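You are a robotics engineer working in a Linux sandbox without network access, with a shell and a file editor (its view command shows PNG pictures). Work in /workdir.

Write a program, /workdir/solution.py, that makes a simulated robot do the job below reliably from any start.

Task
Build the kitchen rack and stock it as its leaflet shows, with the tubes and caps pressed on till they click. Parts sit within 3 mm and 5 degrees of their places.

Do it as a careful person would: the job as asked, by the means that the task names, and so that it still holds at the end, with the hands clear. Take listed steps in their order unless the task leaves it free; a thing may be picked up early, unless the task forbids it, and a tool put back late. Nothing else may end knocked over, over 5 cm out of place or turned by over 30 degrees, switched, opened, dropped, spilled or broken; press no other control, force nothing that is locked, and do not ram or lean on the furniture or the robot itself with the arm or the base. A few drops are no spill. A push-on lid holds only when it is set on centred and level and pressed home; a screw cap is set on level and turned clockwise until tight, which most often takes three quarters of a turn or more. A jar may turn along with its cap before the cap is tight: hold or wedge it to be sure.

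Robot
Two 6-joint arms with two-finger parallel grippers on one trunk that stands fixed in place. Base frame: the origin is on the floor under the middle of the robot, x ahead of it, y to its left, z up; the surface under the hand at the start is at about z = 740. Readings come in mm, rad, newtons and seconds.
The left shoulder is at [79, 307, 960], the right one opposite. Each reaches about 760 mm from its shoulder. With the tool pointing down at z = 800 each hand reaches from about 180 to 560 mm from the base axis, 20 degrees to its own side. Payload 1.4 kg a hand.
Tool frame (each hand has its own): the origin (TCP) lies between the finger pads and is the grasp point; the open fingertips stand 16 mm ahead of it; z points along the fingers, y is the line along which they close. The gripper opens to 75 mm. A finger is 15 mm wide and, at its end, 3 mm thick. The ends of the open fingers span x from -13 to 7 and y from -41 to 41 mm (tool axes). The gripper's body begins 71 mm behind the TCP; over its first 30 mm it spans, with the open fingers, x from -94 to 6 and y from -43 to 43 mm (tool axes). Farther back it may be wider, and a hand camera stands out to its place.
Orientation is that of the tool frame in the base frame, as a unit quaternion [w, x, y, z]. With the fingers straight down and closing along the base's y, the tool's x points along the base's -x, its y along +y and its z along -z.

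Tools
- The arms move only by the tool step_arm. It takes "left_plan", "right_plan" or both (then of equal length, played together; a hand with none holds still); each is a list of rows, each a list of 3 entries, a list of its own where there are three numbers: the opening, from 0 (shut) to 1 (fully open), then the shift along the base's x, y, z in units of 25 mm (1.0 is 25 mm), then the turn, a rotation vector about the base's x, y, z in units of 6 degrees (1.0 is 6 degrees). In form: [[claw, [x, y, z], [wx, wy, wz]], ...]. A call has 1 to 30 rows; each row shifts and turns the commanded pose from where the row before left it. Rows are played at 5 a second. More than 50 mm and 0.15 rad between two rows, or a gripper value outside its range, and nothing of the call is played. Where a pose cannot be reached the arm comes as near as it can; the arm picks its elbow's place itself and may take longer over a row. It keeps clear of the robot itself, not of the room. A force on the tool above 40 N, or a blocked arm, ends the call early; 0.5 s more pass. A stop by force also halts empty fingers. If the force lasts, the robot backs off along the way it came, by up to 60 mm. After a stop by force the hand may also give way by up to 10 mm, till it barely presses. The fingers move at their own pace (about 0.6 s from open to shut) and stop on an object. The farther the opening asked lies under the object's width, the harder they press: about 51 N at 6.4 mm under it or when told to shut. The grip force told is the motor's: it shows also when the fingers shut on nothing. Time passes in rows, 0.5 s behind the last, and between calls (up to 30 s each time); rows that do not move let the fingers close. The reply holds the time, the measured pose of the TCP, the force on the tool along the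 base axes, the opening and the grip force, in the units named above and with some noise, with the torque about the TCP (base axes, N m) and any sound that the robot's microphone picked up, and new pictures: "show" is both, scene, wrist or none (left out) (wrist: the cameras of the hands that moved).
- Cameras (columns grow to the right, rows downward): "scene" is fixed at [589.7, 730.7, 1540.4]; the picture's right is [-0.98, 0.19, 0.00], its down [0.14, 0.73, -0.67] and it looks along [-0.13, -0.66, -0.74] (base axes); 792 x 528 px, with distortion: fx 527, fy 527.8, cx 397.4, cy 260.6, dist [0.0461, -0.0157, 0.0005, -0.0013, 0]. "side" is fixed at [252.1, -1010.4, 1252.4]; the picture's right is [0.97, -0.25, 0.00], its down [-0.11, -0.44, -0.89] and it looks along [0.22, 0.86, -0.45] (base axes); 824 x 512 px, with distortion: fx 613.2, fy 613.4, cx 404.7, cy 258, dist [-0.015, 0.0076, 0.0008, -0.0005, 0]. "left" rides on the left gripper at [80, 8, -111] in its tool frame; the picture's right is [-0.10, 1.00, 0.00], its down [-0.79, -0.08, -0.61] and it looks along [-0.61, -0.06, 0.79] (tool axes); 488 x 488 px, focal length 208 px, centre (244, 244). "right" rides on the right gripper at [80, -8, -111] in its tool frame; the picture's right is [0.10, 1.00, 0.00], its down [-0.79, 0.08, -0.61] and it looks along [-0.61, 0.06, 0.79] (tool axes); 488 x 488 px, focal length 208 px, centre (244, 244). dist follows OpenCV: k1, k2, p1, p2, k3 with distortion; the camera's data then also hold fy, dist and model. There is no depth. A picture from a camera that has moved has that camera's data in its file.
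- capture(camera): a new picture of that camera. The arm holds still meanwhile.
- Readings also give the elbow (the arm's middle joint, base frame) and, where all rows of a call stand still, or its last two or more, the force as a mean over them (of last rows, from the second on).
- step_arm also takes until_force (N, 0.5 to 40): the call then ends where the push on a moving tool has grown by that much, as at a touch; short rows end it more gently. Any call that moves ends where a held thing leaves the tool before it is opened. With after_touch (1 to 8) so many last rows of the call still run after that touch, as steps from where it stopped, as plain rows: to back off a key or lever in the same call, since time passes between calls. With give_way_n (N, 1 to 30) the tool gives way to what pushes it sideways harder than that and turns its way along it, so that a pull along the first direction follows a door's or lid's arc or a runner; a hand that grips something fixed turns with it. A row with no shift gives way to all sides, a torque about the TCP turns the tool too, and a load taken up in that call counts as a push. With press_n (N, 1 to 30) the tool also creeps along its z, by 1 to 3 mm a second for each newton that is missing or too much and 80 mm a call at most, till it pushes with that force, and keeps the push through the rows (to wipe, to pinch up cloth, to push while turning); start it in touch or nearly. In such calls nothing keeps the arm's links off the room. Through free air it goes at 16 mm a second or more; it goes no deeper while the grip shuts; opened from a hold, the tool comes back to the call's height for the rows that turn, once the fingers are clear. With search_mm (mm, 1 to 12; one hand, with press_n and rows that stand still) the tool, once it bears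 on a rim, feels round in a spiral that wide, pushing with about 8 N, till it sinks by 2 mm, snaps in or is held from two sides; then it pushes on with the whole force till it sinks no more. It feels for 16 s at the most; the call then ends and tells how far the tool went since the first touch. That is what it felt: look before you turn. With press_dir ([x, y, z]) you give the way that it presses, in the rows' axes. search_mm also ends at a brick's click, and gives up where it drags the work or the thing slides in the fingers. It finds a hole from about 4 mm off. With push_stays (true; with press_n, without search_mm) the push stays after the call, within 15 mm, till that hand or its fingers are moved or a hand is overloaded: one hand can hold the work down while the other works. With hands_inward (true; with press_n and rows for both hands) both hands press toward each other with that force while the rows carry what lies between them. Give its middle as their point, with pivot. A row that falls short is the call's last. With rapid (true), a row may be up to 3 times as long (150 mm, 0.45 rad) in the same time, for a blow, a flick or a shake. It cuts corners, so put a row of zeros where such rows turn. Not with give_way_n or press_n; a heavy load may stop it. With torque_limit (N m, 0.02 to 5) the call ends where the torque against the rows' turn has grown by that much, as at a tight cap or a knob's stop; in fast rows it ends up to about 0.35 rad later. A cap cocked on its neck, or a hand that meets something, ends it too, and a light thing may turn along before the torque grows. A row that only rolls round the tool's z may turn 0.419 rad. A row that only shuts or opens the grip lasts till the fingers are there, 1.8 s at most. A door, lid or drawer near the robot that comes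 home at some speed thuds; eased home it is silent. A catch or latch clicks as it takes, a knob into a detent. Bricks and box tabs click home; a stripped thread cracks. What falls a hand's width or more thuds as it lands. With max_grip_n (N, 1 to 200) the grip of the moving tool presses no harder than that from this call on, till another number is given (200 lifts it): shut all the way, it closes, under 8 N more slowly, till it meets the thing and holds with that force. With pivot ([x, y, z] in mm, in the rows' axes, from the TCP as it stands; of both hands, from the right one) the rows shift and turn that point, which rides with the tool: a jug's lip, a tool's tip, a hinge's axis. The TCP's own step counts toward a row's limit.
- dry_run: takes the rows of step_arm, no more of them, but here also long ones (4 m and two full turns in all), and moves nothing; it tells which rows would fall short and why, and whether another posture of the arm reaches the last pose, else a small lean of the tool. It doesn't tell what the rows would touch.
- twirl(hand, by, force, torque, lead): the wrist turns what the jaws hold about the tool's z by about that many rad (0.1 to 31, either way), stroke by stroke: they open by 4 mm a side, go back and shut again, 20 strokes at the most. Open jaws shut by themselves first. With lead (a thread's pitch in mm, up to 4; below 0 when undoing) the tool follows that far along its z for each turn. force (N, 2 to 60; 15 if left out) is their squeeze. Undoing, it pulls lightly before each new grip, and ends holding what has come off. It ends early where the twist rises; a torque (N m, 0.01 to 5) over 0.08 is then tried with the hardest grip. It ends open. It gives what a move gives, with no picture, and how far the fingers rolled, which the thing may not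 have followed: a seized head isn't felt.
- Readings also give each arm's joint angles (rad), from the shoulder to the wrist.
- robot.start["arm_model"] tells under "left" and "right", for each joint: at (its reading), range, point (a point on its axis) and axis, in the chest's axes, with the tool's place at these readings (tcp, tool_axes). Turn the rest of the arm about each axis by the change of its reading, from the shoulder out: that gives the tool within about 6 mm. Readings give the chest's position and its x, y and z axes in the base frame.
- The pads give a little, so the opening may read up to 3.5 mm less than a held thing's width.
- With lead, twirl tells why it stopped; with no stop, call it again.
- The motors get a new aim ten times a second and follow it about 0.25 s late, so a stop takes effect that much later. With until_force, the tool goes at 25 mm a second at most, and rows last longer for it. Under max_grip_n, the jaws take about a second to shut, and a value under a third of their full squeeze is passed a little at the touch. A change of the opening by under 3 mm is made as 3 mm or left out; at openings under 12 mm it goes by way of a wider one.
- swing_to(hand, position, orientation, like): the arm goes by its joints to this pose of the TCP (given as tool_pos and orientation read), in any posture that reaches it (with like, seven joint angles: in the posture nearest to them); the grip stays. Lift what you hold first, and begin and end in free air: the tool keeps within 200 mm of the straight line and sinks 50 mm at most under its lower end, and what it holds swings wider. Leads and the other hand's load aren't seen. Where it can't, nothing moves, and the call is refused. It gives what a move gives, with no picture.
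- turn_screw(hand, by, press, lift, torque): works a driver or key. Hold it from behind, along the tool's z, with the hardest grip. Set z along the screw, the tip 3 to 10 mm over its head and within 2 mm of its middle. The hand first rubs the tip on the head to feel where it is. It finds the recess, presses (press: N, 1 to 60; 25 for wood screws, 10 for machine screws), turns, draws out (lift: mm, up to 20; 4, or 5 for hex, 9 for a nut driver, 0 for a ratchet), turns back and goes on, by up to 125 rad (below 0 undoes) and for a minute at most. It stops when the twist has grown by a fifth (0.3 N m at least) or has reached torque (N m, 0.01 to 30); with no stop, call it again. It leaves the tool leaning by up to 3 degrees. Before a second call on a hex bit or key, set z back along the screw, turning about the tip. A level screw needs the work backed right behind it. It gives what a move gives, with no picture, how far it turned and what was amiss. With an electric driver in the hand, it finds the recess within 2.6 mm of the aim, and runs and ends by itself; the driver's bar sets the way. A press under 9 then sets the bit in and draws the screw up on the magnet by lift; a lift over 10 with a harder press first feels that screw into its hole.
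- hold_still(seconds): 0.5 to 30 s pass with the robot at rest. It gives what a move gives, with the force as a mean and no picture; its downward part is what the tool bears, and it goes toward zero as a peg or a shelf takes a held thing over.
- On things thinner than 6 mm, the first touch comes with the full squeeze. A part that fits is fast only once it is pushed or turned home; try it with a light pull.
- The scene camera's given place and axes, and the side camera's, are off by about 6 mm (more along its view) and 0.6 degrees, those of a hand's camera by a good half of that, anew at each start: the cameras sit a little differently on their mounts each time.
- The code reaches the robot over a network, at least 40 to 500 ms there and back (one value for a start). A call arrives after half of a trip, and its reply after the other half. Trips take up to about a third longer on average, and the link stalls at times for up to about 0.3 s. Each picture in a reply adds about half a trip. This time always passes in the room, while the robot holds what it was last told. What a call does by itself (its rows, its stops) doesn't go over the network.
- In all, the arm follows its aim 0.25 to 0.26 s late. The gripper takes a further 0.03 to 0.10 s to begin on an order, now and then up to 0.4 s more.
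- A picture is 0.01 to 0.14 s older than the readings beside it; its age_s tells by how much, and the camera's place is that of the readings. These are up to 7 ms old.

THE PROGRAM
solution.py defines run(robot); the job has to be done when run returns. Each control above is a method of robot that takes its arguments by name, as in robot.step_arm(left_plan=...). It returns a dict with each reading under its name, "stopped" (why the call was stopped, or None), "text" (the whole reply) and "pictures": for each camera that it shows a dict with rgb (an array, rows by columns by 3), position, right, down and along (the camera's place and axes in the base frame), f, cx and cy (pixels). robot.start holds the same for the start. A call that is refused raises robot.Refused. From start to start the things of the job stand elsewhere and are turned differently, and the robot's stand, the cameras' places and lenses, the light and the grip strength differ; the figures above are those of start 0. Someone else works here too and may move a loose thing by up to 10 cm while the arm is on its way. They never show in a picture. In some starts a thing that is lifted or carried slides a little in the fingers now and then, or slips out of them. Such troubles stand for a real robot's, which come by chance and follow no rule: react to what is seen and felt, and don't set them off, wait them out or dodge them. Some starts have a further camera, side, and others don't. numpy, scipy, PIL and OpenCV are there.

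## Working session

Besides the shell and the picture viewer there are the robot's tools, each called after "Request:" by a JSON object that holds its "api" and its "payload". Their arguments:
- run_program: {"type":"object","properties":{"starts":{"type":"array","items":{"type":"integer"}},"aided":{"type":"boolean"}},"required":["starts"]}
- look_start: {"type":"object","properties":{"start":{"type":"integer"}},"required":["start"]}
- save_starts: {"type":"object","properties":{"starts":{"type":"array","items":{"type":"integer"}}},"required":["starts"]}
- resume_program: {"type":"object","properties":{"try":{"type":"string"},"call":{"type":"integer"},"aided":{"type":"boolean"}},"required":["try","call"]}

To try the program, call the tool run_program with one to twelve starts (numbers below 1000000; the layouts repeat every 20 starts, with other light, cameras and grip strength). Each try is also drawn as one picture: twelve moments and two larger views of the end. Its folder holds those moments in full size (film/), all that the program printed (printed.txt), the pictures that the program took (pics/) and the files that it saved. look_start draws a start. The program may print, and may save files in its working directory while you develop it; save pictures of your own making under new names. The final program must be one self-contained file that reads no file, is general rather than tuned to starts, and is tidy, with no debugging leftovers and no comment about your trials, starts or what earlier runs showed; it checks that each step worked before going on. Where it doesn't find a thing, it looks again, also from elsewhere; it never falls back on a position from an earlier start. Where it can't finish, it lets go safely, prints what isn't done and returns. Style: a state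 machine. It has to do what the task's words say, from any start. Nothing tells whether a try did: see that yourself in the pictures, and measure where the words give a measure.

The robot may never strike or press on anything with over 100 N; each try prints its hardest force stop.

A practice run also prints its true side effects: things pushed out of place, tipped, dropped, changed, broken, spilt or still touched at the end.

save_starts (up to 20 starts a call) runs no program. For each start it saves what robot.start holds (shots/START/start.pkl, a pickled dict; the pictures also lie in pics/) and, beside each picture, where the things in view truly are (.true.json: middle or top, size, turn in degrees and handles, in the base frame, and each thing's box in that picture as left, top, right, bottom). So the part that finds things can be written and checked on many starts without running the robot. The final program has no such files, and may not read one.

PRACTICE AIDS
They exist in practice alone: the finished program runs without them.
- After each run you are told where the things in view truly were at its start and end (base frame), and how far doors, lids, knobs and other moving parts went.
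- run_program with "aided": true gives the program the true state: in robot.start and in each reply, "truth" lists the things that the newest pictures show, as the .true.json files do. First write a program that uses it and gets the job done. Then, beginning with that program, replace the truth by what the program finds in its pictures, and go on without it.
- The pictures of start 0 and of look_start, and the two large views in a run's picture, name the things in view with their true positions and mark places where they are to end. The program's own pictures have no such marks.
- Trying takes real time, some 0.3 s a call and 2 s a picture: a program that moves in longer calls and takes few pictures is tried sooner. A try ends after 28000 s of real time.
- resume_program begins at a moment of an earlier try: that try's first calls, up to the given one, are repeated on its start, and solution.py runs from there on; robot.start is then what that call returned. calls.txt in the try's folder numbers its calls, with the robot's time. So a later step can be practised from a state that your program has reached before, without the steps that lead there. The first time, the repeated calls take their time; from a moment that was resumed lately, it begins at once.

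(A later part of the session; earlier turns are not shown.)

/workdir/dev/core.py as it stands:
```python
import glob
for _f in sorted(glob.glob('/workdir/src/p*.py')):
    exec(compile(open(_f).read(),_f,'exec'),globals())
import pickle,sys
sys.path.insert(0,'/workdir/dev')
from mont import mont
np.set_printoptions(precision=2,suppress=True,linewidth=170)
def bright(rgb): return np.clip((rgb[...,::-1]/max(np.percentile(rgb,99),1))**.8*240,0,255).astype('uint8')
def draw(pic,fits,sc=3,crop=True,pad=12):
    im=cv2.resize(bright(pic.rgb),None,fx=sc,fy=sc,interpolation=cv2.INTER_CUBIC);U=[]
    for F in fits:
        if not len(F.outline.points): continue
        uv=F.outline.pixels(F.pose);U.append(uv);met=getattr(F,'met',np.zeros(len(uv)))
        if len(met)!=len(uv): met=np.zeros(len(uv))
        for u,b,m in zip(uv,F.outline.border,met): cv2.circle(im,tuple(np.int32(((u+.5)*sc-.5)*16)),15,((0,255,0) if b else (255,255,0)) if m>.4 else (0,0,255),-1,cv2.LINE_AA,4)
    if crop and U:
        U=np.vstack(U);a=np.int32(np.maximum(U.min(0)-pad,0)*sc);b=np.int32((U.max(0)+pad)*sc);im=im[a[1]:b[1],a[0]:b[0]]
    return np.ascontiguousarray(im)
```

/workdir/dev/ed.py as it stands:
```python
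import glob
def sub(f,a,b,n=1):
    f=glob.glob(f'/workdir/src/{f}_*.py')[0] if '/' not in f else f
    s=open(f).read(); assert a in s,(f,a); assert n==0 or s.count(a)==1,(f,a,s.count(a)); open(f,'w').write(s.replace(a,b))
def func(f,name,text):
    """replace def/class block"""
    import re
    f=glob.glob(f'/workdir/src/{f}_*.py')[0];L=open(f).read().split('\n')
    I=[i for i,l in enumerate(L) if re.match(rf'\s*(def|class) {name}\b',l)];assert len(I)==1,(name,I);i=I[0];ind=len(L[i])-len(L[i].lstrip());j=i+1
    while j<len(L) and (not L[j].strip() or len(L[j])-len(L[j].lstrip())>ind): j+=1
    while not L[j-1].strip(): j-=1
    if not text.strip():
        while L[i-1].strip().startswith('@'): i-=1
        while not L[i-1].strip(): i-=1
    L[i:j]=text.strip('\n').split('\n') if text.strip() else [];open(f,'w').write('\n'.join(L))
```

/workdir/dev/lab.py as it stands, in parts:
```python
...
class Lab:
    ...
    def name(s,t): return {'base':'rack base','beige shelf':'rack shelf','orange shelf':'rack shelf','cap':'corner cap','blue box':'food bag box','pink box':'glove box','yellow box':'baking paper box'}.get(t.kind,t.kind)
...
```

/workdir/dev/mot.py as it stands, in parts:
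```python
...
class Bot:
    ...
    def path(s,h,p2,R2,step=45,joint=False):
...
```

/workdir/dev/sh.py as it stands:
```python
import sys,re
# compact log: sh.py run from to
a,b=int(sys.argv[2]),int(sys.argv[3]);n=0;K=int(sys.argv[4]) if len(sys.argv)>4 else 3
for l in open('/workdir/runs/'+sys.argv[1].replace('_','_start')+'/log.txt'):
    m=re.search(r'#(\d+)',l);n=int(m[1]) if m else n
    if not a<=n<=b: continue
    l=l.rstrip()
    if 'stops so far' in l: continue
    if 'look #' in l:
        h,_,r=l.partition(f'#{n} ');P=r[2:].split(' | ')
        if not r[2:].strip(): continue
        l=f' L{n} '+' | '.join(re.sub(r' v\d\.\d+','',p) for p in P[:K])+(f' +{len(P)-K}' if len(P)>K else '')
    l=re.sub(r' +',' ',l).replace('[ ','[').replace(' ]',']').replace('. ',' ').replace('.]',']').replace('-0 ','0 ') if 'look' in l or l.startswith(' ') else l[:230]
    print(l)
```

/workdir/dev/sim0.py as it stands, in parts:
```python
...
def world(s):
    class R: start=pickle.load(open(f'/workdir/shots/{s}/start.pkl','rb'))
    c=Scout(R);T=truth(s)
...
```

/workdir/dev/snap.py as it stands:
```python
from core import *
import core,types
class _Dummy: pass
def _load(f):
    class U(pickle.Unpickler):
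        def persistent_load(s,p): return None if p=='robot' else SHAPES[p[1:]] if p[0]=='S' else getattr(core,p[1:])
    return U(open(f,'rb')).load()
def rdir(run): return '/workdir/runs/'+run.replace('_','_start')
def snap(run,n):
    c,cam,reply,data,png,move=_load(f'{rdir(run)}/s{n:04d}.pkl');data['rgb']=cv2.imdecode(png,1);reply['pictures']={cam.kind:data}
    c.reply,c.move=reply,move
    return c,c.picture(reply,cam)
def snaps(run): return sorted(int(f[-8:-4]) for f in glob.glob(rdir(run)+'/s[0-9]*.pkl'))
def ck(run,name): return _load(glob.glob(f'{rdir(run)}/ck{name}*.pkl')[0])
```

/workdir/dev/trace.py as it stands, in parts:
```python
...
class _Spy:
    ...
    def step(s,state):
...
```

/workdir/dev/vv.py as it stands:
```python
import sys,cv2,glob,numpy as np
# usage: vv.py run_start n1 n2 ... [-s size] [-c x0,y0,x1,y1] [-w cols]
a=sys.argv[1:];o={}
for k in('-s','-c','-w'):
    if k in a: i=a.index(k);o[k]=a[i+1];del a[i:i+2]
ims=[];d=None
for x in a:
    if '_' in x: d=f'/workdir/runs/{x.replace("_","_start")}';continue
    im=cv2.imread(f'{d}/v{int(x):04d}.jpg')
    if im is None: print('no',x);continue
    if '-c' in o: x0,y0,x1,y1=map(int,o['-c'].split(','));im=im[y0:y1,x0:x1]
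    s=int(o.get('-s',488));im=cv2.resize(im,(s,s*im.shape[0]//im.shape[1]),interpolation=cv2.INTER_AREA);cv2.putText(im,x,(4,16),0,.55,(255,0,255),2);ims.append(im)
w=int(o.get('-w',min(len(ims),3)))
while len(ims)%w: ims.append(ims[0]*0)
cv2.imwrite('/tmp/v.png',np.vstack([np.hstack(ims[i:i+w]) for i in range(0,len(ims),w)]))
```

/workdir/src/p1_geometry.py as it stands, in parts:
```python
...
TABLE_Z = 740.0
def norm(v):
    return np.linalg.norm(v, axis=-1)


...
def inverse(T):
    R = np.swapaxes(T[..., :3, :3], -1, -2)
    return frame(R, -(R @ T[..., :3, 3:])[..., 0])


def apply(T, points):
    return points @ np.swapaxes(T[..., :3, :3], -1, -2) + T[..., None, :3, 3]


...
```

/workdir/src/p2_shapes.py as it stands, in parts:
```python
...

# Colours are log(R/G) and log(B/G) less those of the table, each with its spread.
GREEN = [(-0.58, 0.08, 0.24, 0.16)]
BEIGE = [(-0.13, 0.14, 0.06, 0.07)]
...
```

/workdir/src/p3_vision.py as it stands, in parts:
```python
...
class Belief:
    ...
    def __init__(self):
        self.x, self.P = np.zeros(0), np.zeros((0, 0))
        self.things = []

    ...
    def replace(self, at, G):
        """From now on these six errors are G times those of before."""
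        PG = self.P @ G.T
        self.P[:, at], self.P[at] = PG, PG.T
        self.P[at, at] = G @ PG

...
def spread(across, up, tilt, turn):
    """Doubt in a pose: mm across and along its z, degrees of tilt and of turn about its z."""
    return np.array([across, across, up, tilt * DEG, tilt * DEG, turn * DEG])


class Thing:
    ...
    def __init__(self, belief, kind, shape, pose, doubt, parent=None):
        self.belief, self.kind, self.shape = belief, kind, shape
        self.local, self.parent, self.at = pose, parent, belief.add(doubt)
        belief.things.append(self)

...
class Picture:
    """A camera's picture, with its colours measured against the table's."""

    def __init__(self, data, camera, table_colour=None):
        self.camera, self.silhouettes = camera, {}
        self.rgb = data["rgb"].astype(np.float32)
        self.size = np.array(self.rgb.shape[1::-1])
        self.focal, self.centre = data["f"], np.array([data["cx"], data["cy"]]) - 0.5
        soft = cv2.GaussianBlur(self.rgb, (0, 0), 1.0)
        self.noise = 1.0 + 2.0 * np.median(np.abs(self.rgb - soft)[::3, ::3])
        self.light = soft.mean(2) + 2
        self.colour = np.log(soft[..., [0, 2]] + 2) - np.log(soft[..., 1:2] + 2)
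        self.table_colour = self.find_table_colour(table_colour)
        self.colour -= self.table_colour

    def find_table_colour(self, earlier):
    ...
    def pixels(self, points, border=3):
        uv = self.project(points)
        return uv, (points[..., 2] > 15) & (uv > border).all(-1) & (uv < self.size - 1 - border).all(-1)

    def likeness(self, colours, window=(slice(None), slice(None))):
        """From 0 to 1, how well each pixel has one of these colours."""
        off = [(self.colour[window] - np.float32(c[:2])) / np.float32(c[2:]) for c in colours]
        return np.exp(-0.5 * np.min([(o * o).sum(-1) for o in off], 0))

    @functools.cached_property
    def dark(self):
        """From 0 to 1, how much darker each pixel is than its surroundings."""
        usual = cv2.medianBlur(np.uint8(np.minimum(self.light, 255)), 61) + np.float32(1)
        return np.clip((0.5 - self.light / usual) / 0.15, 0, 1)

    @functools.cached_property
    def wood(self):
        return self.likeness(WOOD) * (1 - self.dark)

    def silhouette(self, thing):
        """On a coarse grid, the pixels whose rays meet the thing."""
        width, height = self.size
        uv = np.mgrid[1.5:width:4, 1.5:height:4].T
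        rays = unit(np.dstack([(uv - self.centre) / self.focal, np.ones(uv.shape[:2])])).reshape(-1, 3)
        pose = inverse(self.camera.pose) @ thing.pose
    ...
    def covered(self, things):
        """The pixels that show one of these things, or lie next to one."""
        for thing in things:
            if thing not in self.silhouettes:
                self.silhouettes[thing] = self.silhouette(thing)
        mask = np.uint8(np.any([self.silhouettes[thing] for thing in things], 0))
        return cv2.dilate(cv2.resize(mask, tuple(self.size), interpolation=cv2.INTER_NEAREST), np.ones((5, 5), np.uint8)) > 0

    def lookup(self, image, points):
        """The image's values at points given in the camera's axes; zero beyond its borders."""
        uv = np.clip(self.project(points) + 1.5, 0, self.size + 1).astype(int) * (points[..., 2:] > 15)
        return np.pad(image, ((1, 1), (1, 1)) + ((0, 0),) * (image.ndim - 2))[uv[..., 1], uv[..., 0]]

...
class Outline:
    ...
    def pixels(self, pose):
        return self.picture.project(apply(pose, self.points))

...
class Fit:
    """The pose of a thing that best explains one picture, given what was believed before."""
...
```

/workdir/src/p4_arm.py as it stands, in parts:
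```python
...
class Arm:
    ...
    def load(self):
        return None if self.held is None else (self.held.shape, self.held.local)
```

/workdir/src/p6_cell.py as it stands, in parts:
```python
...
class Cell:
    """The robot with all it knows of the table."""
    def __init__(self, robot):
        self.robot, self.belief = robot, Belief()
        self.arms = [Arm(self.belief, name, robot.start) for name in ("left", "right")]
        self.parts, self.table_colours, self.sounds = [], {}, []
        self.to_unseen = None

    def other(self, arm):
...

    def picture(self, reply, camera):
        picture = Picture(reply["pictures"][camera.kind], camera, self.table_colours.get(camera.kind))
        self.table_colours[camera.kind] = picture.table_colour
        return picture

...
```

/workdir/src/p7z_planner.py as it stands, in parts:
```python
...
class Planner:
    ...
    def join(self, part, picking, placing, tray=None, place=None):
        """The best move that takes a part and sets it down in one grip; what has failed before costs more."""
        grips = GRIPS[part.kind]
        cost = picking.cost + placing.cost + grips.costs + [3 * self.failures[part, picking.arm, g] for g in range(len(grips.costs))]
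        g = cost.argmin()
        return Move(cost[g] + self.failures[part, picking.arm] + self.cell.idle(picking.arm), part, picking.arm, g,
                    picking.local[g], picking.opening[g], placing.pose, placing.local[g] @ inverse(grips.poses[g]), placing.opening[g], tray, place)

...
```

View /tmp/v.png

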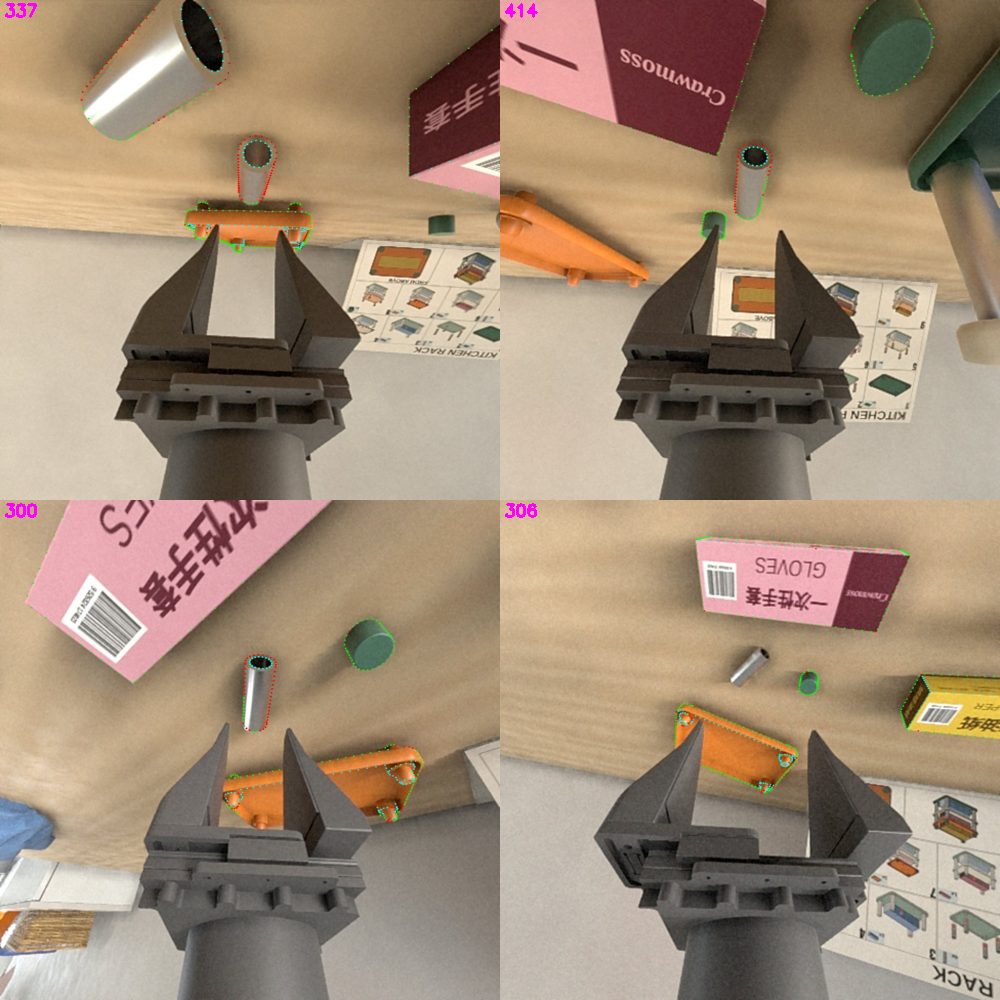

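```bash
cd /workdir/dev; cat > t2.py <<'E'
from snap import *
for run,N in (('029_38',None),('029_20',None),('028_21',None)):
    S=snaps(run);o=[]
    for n in S[:3]+S[8:60:7]:
        c,p=snap(run,n)
        grid=np.mgrid[240:800:12,-520:580:12,740:741].reshape(3,-1).T;uv,seen=p.pixels(apply(inverse(p.camera.pose),grid))
        col=p.colour[uv[seen,1].astype(int),uv[seen,0].astype(int)];w=col[(np.abs(col)<(.15,.25)).all(1)]
        o.append(f"{n}{p.camera.kind[0]} {p.table_colour.round(2)} d{np.median(w,0).round(2) if len(w) else ''}")
    print(run,' '.join(o).replace('  ',' '))
for run,n,pts in (('029_38',414,dict(cap=(385,45),pink=(30,60),dpink=(190,50),tube=(243,190),tube2=(240,205),wood=(300,170),wall=(60,400),orange=(40,240))),('029_20',306,dict(cap=(301,178),pink=(260,55),tube=(240,168),wood=(330,140),wall=(60,400),orange=(240,250)))):
    c,p=snap(run,n);print(run,p.table_colour,{k:(p.colour[y,x].round(2).tolist(),int(p.light[y,x])) for k,(x,y) in pts.items()})
E
OMP_NUM_THREADS=1 python3 t2.py | sed -E 's/([0-9]\.[0-9]{2})[0-9]+/\1/g'
```

```text
029_38 0r [ 0.2 -0.34] d[ 0. -0.] 3l [ 0.15 -0.31] d[-0. 0.] 5l [ 0.14 -0.31] d[-0.02 0.02] 18r [ 0.21 -0.36] d[-0.02 0.03] 41r [ 0.2 -0.34] d[-0.07 0.13] 68r [ 0.17 -0.26] d[-0.03 0.07] 87r [ 0.11 -0.18] d[-0.01 -0.02] 114l [ 0.14 -0.31] d[-0.01 0.01] 150l [ 0.13 -0.28] d[-0.09 0.11] 193l [ 0.14 -0.3 ] d[-0.01 0.01] 227l [ 0.14 -0.3 ] d[-0.03 0.05]
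029_20 0r [ 0.17 -0.27] d[-0.01 0.02] 3l [ 0.19 -0.33] d[-0. 0.] 5l [ 0.19 -0.33] d[-0.01 0.02] 18r [ 0.17 -0.28] d[-0.04 0.06] 39r [ 0.15 -0.25] d[-0.07 0.12] 69r [ 0.14 -0.19] d[ 0.04 -0.1 ] 97r [ 0.08 -0.13] d[-0.  0.03] 117r [ 0.08 -0.1 ] d[ 0.11 -0.19] 148r [ 0.04 -0.07] d[ 0.11 -0.19] 185l [ 0.18 -0.32] d[-0.03 0.06] 224l [ 0.18 -0.32] d[-0.01 0.03]
028_21 0r [ 0.17 -0.24] d[-0.01 0.01] 3l [ 0.15 -0.22] d[-0. 0.] 5l [ 0.15 -0.23] d[-0.02 0.03] 18r [ 0.17 -0.25] d[-0.01 0.02] 43l [ 0.15 -0.22] d[-0.03 0.05] 69l [ 0.15 -0.22] d[-0.03 0.05] 89l [ 0.15 -0.24] d[-0.11 0.17] 117l [ 0.15 -0.23] d[-0.01 0.02] 149l [ 0.15 -0.22] d[-0.06 0.08] 181l [ 0.12 -0.18] d[-0.09 0.15] 215l [ 0.11 -0.16] d[-0.07 0.11]
029_38 [ 0.1  -0.17] {'cap': ([-0.49, -0.15], 32), 'pink': ([0.34, 0.17], 104), 'dpink': ([0.93, 0.25], 27), 'tube': ([-0.00, 0.03], 73), 'tube2': ([-0.01, 0.02], 72), 'wood': ([0.10, -0.18], 81), 'wall': ([0.0, 0.02], 105), 'orange': ([0.54, -0.55], 85)}
029_20 [ 0.05 -0.08] {'cap': ([-0.55, -0.15], 45), 'pink': ([0.36, 0.14], 106), 'tube': ([-0.01, 0.02], 62), 'wood': ([0.12, -0.18], 75), 'wall': ([-0.00, -0.0], 98), 'orange': ([0.63, -0.95], 64)}
```

```bash
cd /workdir; python3 - <<'E'
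import sys;sys.path.insert(0,'dev')
from ed import *
sub('p3','def __init__(self, data, camera, table_colour=None):','def __init__(self, data, camera, table_colour):')
sub('p3','''        self.colour = np.log(soft[..., [0, 2]] + 2) - np.log(soft[..., 1:2] + 2)
        self.table_colour = self.find_table_colour(table_colour)
        self.colour -= self.table_colour
''','''        self.table_colour = np.float32(table_colour)
        self.colour = np.log(soft[..., [0, 2]] + 2) - np.log(soft[..., 1:2] + 2) - self.table_colour
''')
func('p3','find_table_colour','''
    def true_table_colour(self, hand):
        """The colour that most of the table has in this picture."""
        grid = np.mgrid[240:720:8, -520:580:8, TABLE_Z:TABLE_Z + 1].reshape(3, -1).T
        local = apply(inverse(self.camera.pose), grid)
        colours, found = self.lookup(self.colour, local[self.lookup(~self.covered([hand]), local)]), np.zeros(2)
        for width in (0.25, 0.15, 0.1, 0.1):
            found = np.median(colours[norm(colours - found) < width], 0)
        return self.table_colour + found
''')
func('p6','picture','''
    def picture(self, reply, camera):
        return Picture(reply["pictures"][camera.kind], camera, self.table_colours[camera.kind])
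''')
sub('p6','''        self.parts, self.table_colours, self.sounds = [], {}, []
        self.to_unseen = None
''','''        self.parts, self.sounds, self.to_unseen = [], [], None
        self.table_colours = {arm.name: Picture(robot.start["pictures"][arm.name], arm.camera, USUAL_TABLE).true_table_colour(arm.fingers)
                              for arm in self.arms}
''')
sub('p2',"# Colours are log(R/G) and log(B/G) less those of the table, each with its spread.\n","# Colours are log(R/G) and log(B/G); those of the parts are given less the table's, each with its spread.\nUSUAL_TABLE = (0.17, -0.3)\n")
E
cat > dev/t2.py <<'E'
from snap import *
for d in sorted(glob.glob('/workdir/runs/02[2-9]_*')):
    run=d.split('/')[-1].replace('_start','_');S=snaps(run)
    if len(S)<10: continue
    o={'l':[],'r':[]}
    for n in S[:9]:
        c,p=snap(run,n);a=c.arms[p.camera.kind=='right'];p=Picture(c.reply['pictures'][a.name],a.camera,USUAL_TABLE);o[a.name[0]].append(p.true_table_colour(a.fingers))
    r=np.array(o['r']);print(run,(r[0]*100).round(),(np.abs(r[1:]-r[0]).max(0)*100).round(),(np.ptp(o['l'],axis=0)*100).round(),end='; ')
print()
for s in range(20):
    class R: start=pickle.load(open(f'/workdir/shots/{s}/start.pkl','rb'))
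    c=Cell(R);print(*[(v*100).round().astype(int) for v in c.table_colours.values()],end='; ')
E
cd dev; OMP_NUM_THREADS=1 python3 t2.py 2>&1 | sed 's/\.//g; s/  */ /g' | tail
```

```text
 File "/workdir/dev/t2py", line 7, in <module>
 c,p=snap(run,n);a=carms[pcamerakind=='right'];p=Picture(creply['pictures'][aname],acamera,USUAL_TABLE);o[aname[0]]append(ptrue_table_colour(afingers))
 ~~~~^^^^^^^
 File "/workdir/dev/snappy", line 12, in snap
 return c,cpicture(reply,cam)
 ~~~~~~~~~^^^^^^^^^^^
 File "/workdir/src/p6_cellpy", line 104, in picture
 return Picture(reply["pictures"][camerakind], camera, selftable_colours[camerakind])
 ~~~~~~~~~~~~~~~~~~^^^^^^^^^^^^^
KeyError: 'right'
```

```bash
cd /workdir; python3 - <<'E'
import sys;sys.path.insert(0,'dev')
from ed import *
sub('dev/snap.py',"def snap(run,n):\n","@functools.cache\ndef colours(run):\n    o={}\n    for n in snaps(run)[1::-1]:\n        c,p=snap(run,n,dict(left=USUAL_TABLE,right=USUAL_TABLE));o[p.camera.kind]=p.true_table_colour(p.camera.parent.fingers)\n    return o\ndef snap(run,n,tc=None):\n")
sub('dev/snap.py',"    c.reply,c.move=reply,move\n","    c.reply,c.move=reply,move\n    if tc or int(run[:3])<30: c.table_colours=tc or colours(run)\n")
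E
cd dev; OMP_NUM_THREADS=1 python3 t2.py 2>&1 | sed 's/\.//g; s/  */ /g' | tail
```

```text
022_0 [ 19 -32] [1 2] [1 1]; 022_1 [ 18 -33] [0 0] [1 0]; 022_2 [ 10 -18] [1 1] [1 2]; 022_3 [ 16 -27] [1 1] [1 2]; 024_1 [ 18 -33] [1 2] [1 1]; 024_2 [ 10 -18] [1 1] [1 1]; 026_21 [ 17 -25] [1 1] [0 2]; 026_23 [ 20 -30] [1 2] [1 1]; 026_28 [ 21 -31] [1 1] [1 1]; 026_31 [ 19 -29] [1 1] [1 1]; 028_21 [ 17 -25] [1 1] [0 2]; 029_20 [ 17 -28] [1 2] [0 1]; 029_26 [ 13 -24] [0 1] [1 2]; 029_28 [ 21 -31] [1 1] [1 1]; 029_31 [ 19 -29] [1 1] [1 1]; 029_32 [ 13 -25] [1 1] [0 1]; 029_33 [ 16 -23] [1 1] [1 1]; 029_34 [ 14 -22] [1 2] [0 1]; 029_38 [ 22 -36] [1 2] [1 1]; 
[ 20 -35] [ 19 -32]; [ 17 -31] [ 18 -33]; [ 11 -20] [ 10 -18]; [ 21 -29] [ 16 -27]; [ 21 -33] [ 19 -31]; [ 16 -27] [ 18 -28]; [ 11 -23] [ 11 -23]; [ 12 -23] [ 15 -25]; [ 10 -24] [ 18 -27]; [ 13 -24] [ 15 -23]; [ 19 -28] [ 19 -26]; [ 21 -33] [ 20 -31]; [ 21 -32] [ 18 -31]; [ 18 -30] [ 21 -32]; [ 16 -27] [ 18 -30]; [ 17 -24] [ 16 -23]; [ 20 -29] [ 16 -27]; [ 16 -28] [ 17 -31]; [ 10 -27] [ 15 -28]; [ 7 -19] [ 9 -21]; 
```

```bash
cd /workdir; python3 dev/sh.py 029_20 160 200 2 | cut -c1-200 | sed 's/ g5[0-9.]*$//' | head -32; python3 dev/sh.py 029_20 238 262 2 | cut -c1-200 | sed 's/ g5[0-9.]*$//' | head -16
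```

```text
 #161 t325.3 lead [0.9 1.5 -1.1] F[-0.6 -0.5 2.7] w20.5
 L163 long tub NO q0.37 n63 s2.6 [0.8 0.4 0.9][-1.1 -0.4 0] T[29 6 0]t90/90 | long tub NO q0.45 n51 s4.3 [-2.5 -0.1 14.8][-0.2 -16.8 -0.1] T[29 6 0]t90/90
== #163 t328.4 bring
 L166 long tub NO q0.75 n62 s6.3 [1.2 1.8 0.2][1.6 -1.4 0.7] T[26 9 -2]t177/179 | long tub q0.79 n59 s5.1 [0.9 1 -1][2.9 -1.2 0.6] T[25 8 -2]t177/177 +3
 L169 long tub q0.81 n60 s2.2 [0.7 0.5 0.2][-0.2 0.6 0.2] T[27 3 1]t176/178 | base q0.87 n35 s2.4 [1.2 -2.3 1.4][-0.3 -0.1 0.1] T[29 6 -2]y-1t0/0 +1
 L172 long tub q0.83 n58 s1.2 [0.3 0.2 0.3][-0.1 0.2 0.1] T[27 1 3]t178/179 | base q0.85 n39 s0.3 [0 0 0.3][0 0 -0] T[29 6 -2]y-1t0/0 +1
== #177 t353.9 fit
 #178 t355.1 miss [-0.5 -0.5 13] [-0.2 0.2 -0.3] lead [1.1 -2.2 -2.2] F[1.2 -2.7 -0.3] w20.5
 #179 t356.3 miss [-0.3 -0.1 12.6] [-0.2 0.1 -0.2] lead [1.4 -2.2 -2.9] F[0.6 -0.8 0.9] w20.5
 #180 t357.5 miss [2.2 -0.8 11.2] [0.5 -0.5 -0] lead [-0.9 -1 -4.7] F[-3.6 4.9 2.9] w20.5
 #181 t358.8 miss [2.9 0.9 11.5] [0.9 -1.8 0.2] lead [-2.5 -2 -10] F[-1.9 1.2 4.4] w20.5
 #182 t360.4 miss [2.1 2.5 11.8] [1.1 -2 -0.1] lead [-0.1 -2.5 -1.3] F[2.2 -6 -0.8] w20.5
 #183 t361.8 miss [0 0.9 29.7] [0.5 0.3 -0.4] lead [-0.6 -3.1 0.4] F[0.1 0.2 -3] w20.5
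 #184 t362.6 miss [0.4 0 30.4] [0.2 0.3 -0.2] lead [-0.7 -3.2 -3.4] F[-1.8 2.1 -0.7] w20.5
 #185 t363.6 miss [0.4 0 30.3] [0.2 0.3 -0.2] lead [-0.7 -3.2 -3.3] F[-1.8 2.9 0.6] w20.5
 L185 long tub q0.83 n59 s1.1 [0 0.2 -0.1][-0.2 0 0.1] T[27 2 3]t178/180 | base q0.86 n37 s0.6 [0.1 -0.9 0.1][-0.2 0.1 0.1] T[29 6 -2]y-1t0/0 +1
 #186 t364.7 miss [1.5 -0.7 25.4] [-0.2 -0.3 0.2] lead [-2 -2.8 -6.1] F[-3.2 5.7 1.3] w20.5
 #187 t365.5 miss [0.4 -0.3 20.5] [-0.4 0 0.3] lead [-1.4 -2.7 -6.7] F[-0.1 0.4 1.7] w20.5
 #188 t366.5 miss [0.2 0 19.3] [-0.5 -0.1 0.4] lead [-1.2 -2.9 -5.5] F[0.3 -0.6 1.5] w20.5
 L188 long tub q0.79 n59 s0.9 [0.2 0.1 0.1][-0.1 0.1 0] T[27 2 2]t177/179 | base q0.87 n40 s1.7 [0.8 -1.1 1.1][-0.1 0 0] T[28 7 -2]y-1t0/0 +1
 #189 t368.0 miss [-0.6 1.2 17.5] [-0.4 -0.1 0.4] lead [-0.4 -3.5 -5.7] F[-2.6 3.9 1.7] w20.5
 #190 t369.3 miss [0.1 -0.8 16] [-0.5 -0.3 0.2] lead [-0.6 -2.1 -4.9] F[-3.1 5.6 1.6] w20.5
 #191 t370.5 miss [0.4 -1.1 13.8] [0 0.1 -0.1] lead [-1.4 -1.9 -4.7] F[-2.6 4.2 1.2] w20.5
 #192 t371.7 miss [-0.7 0.3 12.4] [0.3 0.3 -0.2] lead [-0.6 -2.8 -4.7] F[0.7 -1.5 0.9] w20.5
 #193 t373.0 miss [0.2 0.3 11.2] [0.4 -0.2 -0.1] lead [-0.4 -2.8 -6.7] F[-2.6 3.6 3.7] w20.5
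 #194 t374.2 miss [1.5 1.8 10.5] [1.5 -1.1 0] lead [-1.9 -3.7 -12.3] F[-4.6 5 5.6] w20.5
 #195 t375.8 miss [-0.2 3.9 11.1] [1.7 -0.9 -0.2] lead [0.9 -4 -0.7] F[2.9 -6 -3.2] w20.5
 #196 t377.2 miss [2 -1.6 30.6] [0.6 -0.3 -0.4] lead [-1.1 -2 0.5] F[1.8 -1.8 -3.6] w20.5
 #197 t378.1 miss [-0.3 1.1 27.6] [0.5 0.5 -0.3] lead [-0.6 -3.7 -0.5] F[2.7 -5.7 -2.4] w20.5
 #198 t379.1 miss [-0.2 0.9 27.5] [0.4 0.5 -0.3] lead [-0.7 -3.5 -0.5] F[3.2 -5.8 -3] w20.5
 L198 long tub q0.81 n60 s1.0 [0 0.1 -0.1][-0.1 -0.1 0] T[26 2 2]t178/179 | base q0.81 n37 s1.0 [1 -0.7 0.9][-0.2 0.1 -0.1] T[27 7 -2]y-1t0/0 +1
 #199 t380.1 miss [-0.3 0.2 27] [-0.3 0.1 -0.1] lead [-0.3 -3.2 -5.3] F[-3.9 4.7 0.7] w20.5
 L239 long tub q0.56 n26 s2.5 [-0.2 0.5 0.2][0.3 -0.5 0.1] T[24 -1 6]t178/1 | long tub NO q0.40 n34 s5.5 [22.1 -0.2 -3.8][-0.5 -4.4 -0.1] T[25 -1 6]t178/1 +2
 L242 long tub q0.64 n26 s2.1 [0 0.3 0.1][0.2 -0.6 0] T[24 0 2]t177/1 | base NO q0.74 n96 s3.7 [1.7 1 -0.8][-0.5 -0.2 0.2] T[22 1 -2]y-0t0/0 +2
 L245 long tub q0.67 n26 s1.5 [-0.1 0.2 0][0 -0.5 0.1] T[25 -1 2]t177/0 | base q0.74 n94 s1.8 [-0.4 0.5 -0.8][-0.2 0.1 0.1] T[20 -4 -2]y-0t0/0 +1
== #246 t458.4 fit
 #247 t459.6 miss [0 1.1 13.8] [0.1 -0.3 0.1] lead [2.4 1 -4.7] F[1.3 0.4 0.5] w20.9
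 #248 t460.9 miss [0.9 0 12.7] [-0.2 0.1 0.1] lead [1.6 1 -5.6] F[-3.6 0.3 3.7] w20.9
 #249 t462.1 miss [0.1 -1.7 11.9] [-1 0.4 0] lead [1.7 3.1 -8.4] F[-0.3 2 7.4] w20.9
 #250 t463.3 miss [-0.7 -2.9 10.8] [-1.5 0.8 0] lead [2.4 5.9 -14] F[-0.5 2.8 10.4] w20.9
 #251 t464.9 miss [-1.7 -4 12] [-1.9 0.7 -0] lead [1 1.5 -2.1] F[4.1 0.9 -2.7] w20.9
 #252 t466.4 miss [-1 -0.4 31.3] [-0.1 0.7 -0.1] lead [1.2 0.9 -1.7] F[-0.1 -0.7 -4.8] w20.9
 #253 t467.2 miss [0.3 0.4 28.9] [0.3 -0.1 -0.1] lead [1.1 0.8 -4.6] F[-0.1 0.2 1.6] w20.9
 #254 t468.2 miss [1 0.2 28.4] [0.2 -0.3 -0.1] lead [0.5 1 -4] F[-0.5 0.2 2.1] w20.9
 L254 long tub q0.63 n26 s1.3 [0.1 0.2 0.1][-0.1 0 0] T[25 0 3]t174/0 | base q0.72 n99 s1.4 [-0.6 -0.1 -1.3][-0.1 0.2 -0.1] T[20 -4 -2]y-0t0/0 +1
 #255 t469.3 miss [-0.2 0.9 22.6] [0.5 0 0.1] lead [0.5 -0.5 -4.1] F[0.1 -0.9 2.2] w20.9
 #256 t470.1 miss [0 0.7 17.2] [0.3 -0.3 0.1] lead [0.7 -1 -2.4] F[-1.1 -0.4 2] w20.9
 #257 t471.2 miss [0.9 0.2 16.8] [0.1 -0.6 0.1] lead [0 -0.3 -2.1] F[-0.1 0 2] w20.9
```

```bash
cd /workdir/dev; cat > t3.py <<'E'
from snap import *
run=sys.argv[1];S=snaps(run)
for n in [S[int(i)] for i in sys.argv[2:]]:
    c,p=snap(run,n);x=c.belief.x;T=[t for t in c.reply.get('truth',[]) if t['name']=='rack base'];b=[q for q in c.parts if q.kind=='base']
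    print(n,p.camera.kind[0],(T[0]['centre']-b[0].middle).round() if T and b else '',*[f"| off{np.degrees(x[a.offsets]).round(1)} ft{x[a.footing][:3].round()}{np.degrees(x[a.footing][3:]).round(1)} cam{a.camera.local[:3,3].round()}" for a in c.arms])
E
OMP_NUM_THREADS=1 python3 t3.py 029_20 1 2 3 4 5 6 9 20 40 | sed -E 's/ +/ /g; s/\. / /g; s/\[ /[/g; s/\. ?\]/]/g'; python3 sh.py 029_20 0 22 8 | cut -c1-250; python3 vv.py 029_20 163 166 172 245 -s 450 -w 2
```

```text
3 l | off[0 0.4 0 0 0 0 ] ft[0 0 0][0 -0.6 0 ] cam[88 12 -118] | off[0 0.4 0 0 0 0 ] ft[0 0 0][0 -0.6 0 ] cam[82 -13 -110]
5 l | off[0 0.7 0.3 2.5 0.7 -0 ] ft[0 0 1][0 -0.5 -0 ] cam[88 12 -118] | off[0 0.4 0 0 0 0 ] ft[0 0 0][0 -0.6 0 ] cam[82 -13 -110]
7 l | off[0.6 0.5 0.1 1.1 0.7 1.9] ft[-1 -1 -0][0.1 -0.5 -0.1] cam[88 12 -118] | off[0 0.4 0 0 0 0 ] ft[0 0 0][0 -0.6 0 ] cam[82 -13 -110]
9 l [36 8 -2] | off[0.9 0.3 0.3 1 0.3 3 ] ft[-12 2 -1][0.4 -0.3 -0.1] cam[88 12 -118] | off[0 0.4 0 0 0 0 ] ft[0 0 0][0 -0.6 0 ] cam[82 -13 -110]
12 r [43 7 -2] | off[1.2 0.5 0.2 0.1 -0 3 ] ft[-24 5 -1][0.5 -0.1 -0.1] cam[88 12 -118] | off[0 0.4 0 0 0 0 ] ft[0 0 0][0 -0.6 0 ] cam[82 -13 -110]
14 r [32 2 -2] | off[0.4 0.5 0.2 0 -0 3.1] ft[-24 1 -1][0.6 -0.1 -0 ] cam[88 12 -118] | off[-0.7 -0.5 0.4 2.4 1.8 -2.6] ft[-12 -5 0][0 -1 -0.1] cam[82 -13 -110]
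20 r [31 3 -2] | off[0.2 0.4 0.3 -0.1 -0 3.2] ft[-23 -0 -1][0.5 -0.2 -0 ] cam[88 12 -118] | off[0.9 0.2 0.2 1.1 2.1 -0 ] ft[-22 -6 2][0 -0.6 0.1] cam[82 -13 -110]
60 r [30 3 -2] | off[0 0.9 -0.7 0.2 -0 3.1] ft[-26 -3 -5][0.6 -0.5 0.1] cam[87 12 -118] | off[1.1 0.5 -0.7 1.4 2.2 0.3] ft[-25 -7 -0][0.1 -0.4 0.1] cam[82 -13 -111]
130 r [31 3 -2] | off[-0.1 0.8 -0.7 0.2 -0 3.1] ft[-25 -3 -5][0.6 -0.5 0.1] cam[87 12 -118] | off[1.2 0.5 -0.9 1.4 2.1 0.3] ft[-24 -7 0][0.1 -0.4 0.1] cam[82 -13 -111]
 L0 fingers q0.54 n87 s3.6 [-6.7 -4.2 8][-0.2 0.3 0.4]
 L0 fingers q0.80 n90 s2.2 [-1.8 5.2 -0.7][0 -0.2 -0.2]
== #0 t0.0 look_around
 L5 short tu NO q0.55 n44 s0.6 f0.72
 L7 beige sh NO q0.86 n145 s1.8 f0.91
 L9 long tub NO q0.60 n35 s2.1 f0.80
 L12 base NO q0.83 n83 s4.2
 L16 short tu NO q0.68 n21 s0.5 f0.77
== #18 t50.0 find_parts
 L20 short tu NO q0.60 n46 s3.1
```

View /tmp/v.png

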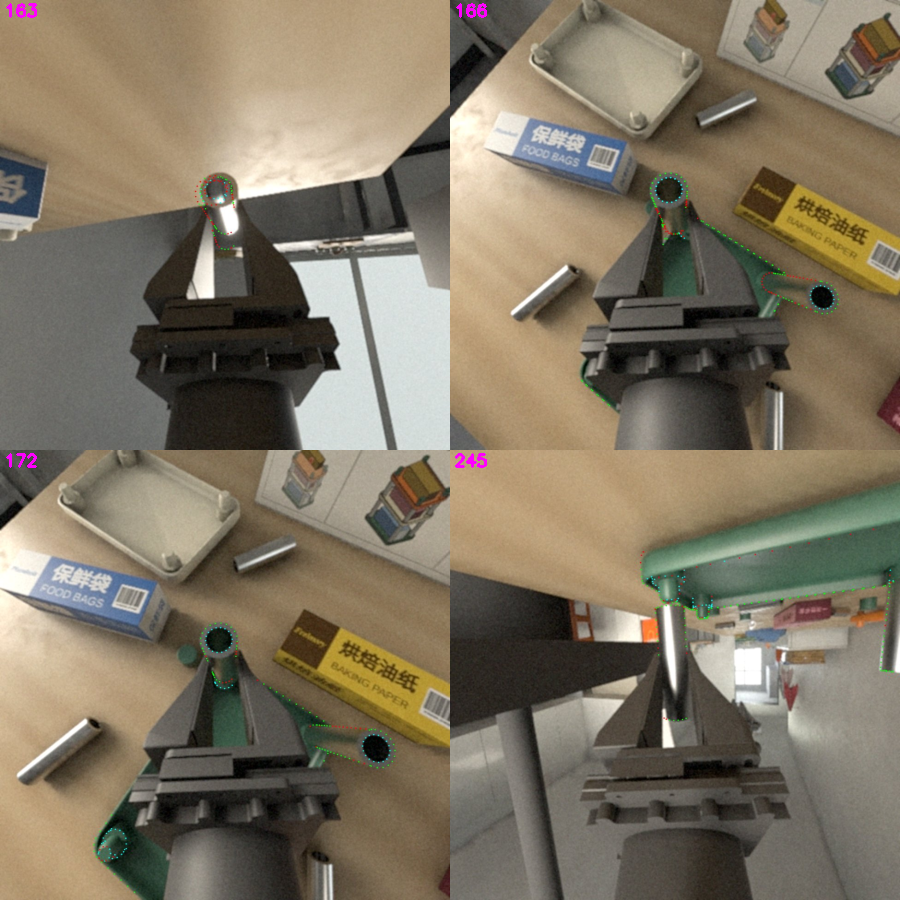

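```bash
cd /workdir/dev; sed -n '1,/^class Thing/p' ../src/p3_vision.py | head -52; cat > t4.py <<'E'
from snap import *
ims=[];o=[]
for d in sorted(glob.glob('/workdir/runs/02[2-9]_*/log.txt')):
    L=[l for l in open(d) if 'fingers' in l][:2];import re
    o.append(d.split('/')[-2].replace('_start','_')+' '+' '.join(re.sub(r'.*(q\S+).*s([\d.]+) \[.*',r'\1/\2',l.strip()) for l in L))
print('; '.join(o))
c,p=snap('029_20',3);a=c.arms[0]
print(a.opening)
im=cv2.imread('/workdir/runs/029_start20/pics/000_left.png') if glob.glob('/workdir/runs/029_start20/pics/000_left.png') else None
print(sorted(glob.glob('/workdir/runs/029_start20/pics/*'))[:6])
E
OMP_NUM_THREADS=1 python3 t4.py
```

```text
# ---------------------------------------------------------------- belief and pictures

class Belief:
    """One Gaussian over the errors of the arms, the cameras and the parts' places."""

    def __init__(self):
        self.x, self.P = np.zeros(0), np.zeros((0, 0))
        self.things = []

    def add(self, spread, mean=0.0):
        at = slice(len(self.x), len(self.x) + len(spread))
        self.x = np.r_[self.x, np.zeros(len(spread)) + mean]
        self.P = np.pad(self.P, (0, len(spread)))
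        self.forget(at, spread)
        return at

    def forget(self, at, spread):
        self.P[at], self.P[:, at] = 0, 0
        self.P[at, at] = np.diag(np.square(spread))

    def loosen(self, at, spread):
        self.P[at, at] += np.diag(np.square(spread))

    def replace(self, at, G):
        """From now on these six errors are G times those of before."""
        PG = self.P @ G.T
        self.P[:, at], self.P[at] = PG, PG.T
        self.P[at, at] = G @ PG

    def columns(self, at, block):
        J = np.zeros((6, len(self.x)))
        J[:, at] = block
        return J

    def update(self, G, step, information):
        """Takes in a fit that moved the twist G x by step and added this information on it."""
        PG = self.P @ G.T
        S = G @ PG
        self.x += PG @ np.linalg.solve(S + 1e-12 * np.eye(6), step)
        self.P -= PG @ np.linalg.solve(information @ S + np.eye(6), information) @ PG.T
        self.P = (self.P + self.P.T) / 2
        for thing in self.things:
            thing.local = thing.local @ nudge(self.x[thing.at])
            self.x[thing.at] = 0


def spread(across, up, tilt, turn):
    """Doubt in a pose: mm across and along its z, degrees of tilt and of turn about its z."""
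    return np.array([across, across, up, tilt * DEG, tilt * DEG, turn * DEG])


class Thing:
022_0 q0.89/1.9 q0.76/2.0; 022_1 q0.86/2.1 q0.74/0.6; 022_2 q0.82/1.5 q0.85/1.7; 022_3 q0.80/1.0 q0.76/0.7; 023_0 q0.89/1.9 q0.75/1.9; 023_1 q0.86/2.1 q0.74/0.6; 023_2 q0.82/1.4 q0.85/1.6; 023_3 q0.80/1.0 q0.76/0.8; 024_1 q0.86/2.1 q0.74/0.6; 024_2 q0.82/1.4 q0.85/1.6; 025_0 ; 026_21 q0.86/0.8 q0.78/2.4; 026_23 q0.86/2.9 q0.76/2.6; 026_28 q0.84/2.2 q0.78/1.2; 026_31 q0.83/3.1 q0.85/1.1; 027_21 q0.86/0.8 q0.78/2.4; 027_28 q0.84/2.2 q0.78/1.2; 027_31 q0.83/3.1 q0.85/1.1; 027_32 q0.85/2.2 q0.82/1.5; 027_33 q0.80/1.5 q0.83/1.0; 027_34 q0.81/1.3 q0.82/1.3; 028_21 q0.86/0.8 q0.78/2.4; 029_20 q0.54/3.6 q0.80/2.2; 029_26 q0.86/2.4 q0.85/1.4; 029_28 q0.84/2.2 q0.78/1.2; 029_31 q0.83/3.1 q0.85/1.1; 029_32 q0.85/2.2 q0.82/1.5; 029_33 q0.80/1.5 q0.83/1.0; 029_34 q0.81/1.3 q0.82/1.3; 029_38 q0.88/2.5 q0.79/1.8
74.9
['/workdir/runs/029_start20/pics/000_left.json', '/workdir/runs/029_start20/pics/000_left.png', '/workdir/runs/029_start20/pics/000_right.json', '/workdir/runs/029_start20/pics/000_right.png', '/workdir/runs/029_start20/pics/000_scene.json', '/workdir/runs/029_start20/pics/000_scene.png']
```

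```bash
cd /workdir/dev; cat > t4.py <<'E'
from snap import *
ims=[]
class R: start=pickle.load(open('/workdir/shots/0/start.pkl','rb'))
for n in (0,3,5,7,9):
    c=Cell(R);a=c.arms[0];c.table_colours=colours('029_20')
    if n: o,_=snap('029_20',n);p=c.picture(o.reply,a.camera)
    else:
        d=dict(snap('029_20',3)[0].reply['pictures']['left']);d['rgb']=cv2.imread('/workdir/runs/029_start20/pics/000_left.png')[...,::-1];p=Picture(d,a.camera,c.table_colours['left'])
    f=Fit(p,a.fingers,[]);print(n,f'q{f.quality:.2f} s{f.surprise:.1f}',f.step[:3],np.degrees(f.step[3:]))
    if n in(0,3,5): ims.append(draw(p,[f],2,False)[380:760,270:700])
cv2.imwrite('/tmp/v.png',np.hstack(ims))
E
OMP_NUM_THREADS=1 python3 t4.py
```

```text
0 q0.78 s1.0 [-0.21 -0.55 -2.74] [-0.09 -0.1   0.05]
3 q0.73 s1.2 [-0.2  -0.52 -2.03] [-0.1   0.2  -0.19]
5 q0.76 s1.0 [-0.22 -0.41 -2.51] [-0.14  0.06  0.03]
7 q0.84 s1.1 [-0.06 -0.42 -2.46] [-0.09  0.16  0.14]
9 q0.82 s1.2 [-0.17 -0.4  -2.08] [-0.27  0.16  0.04]
```

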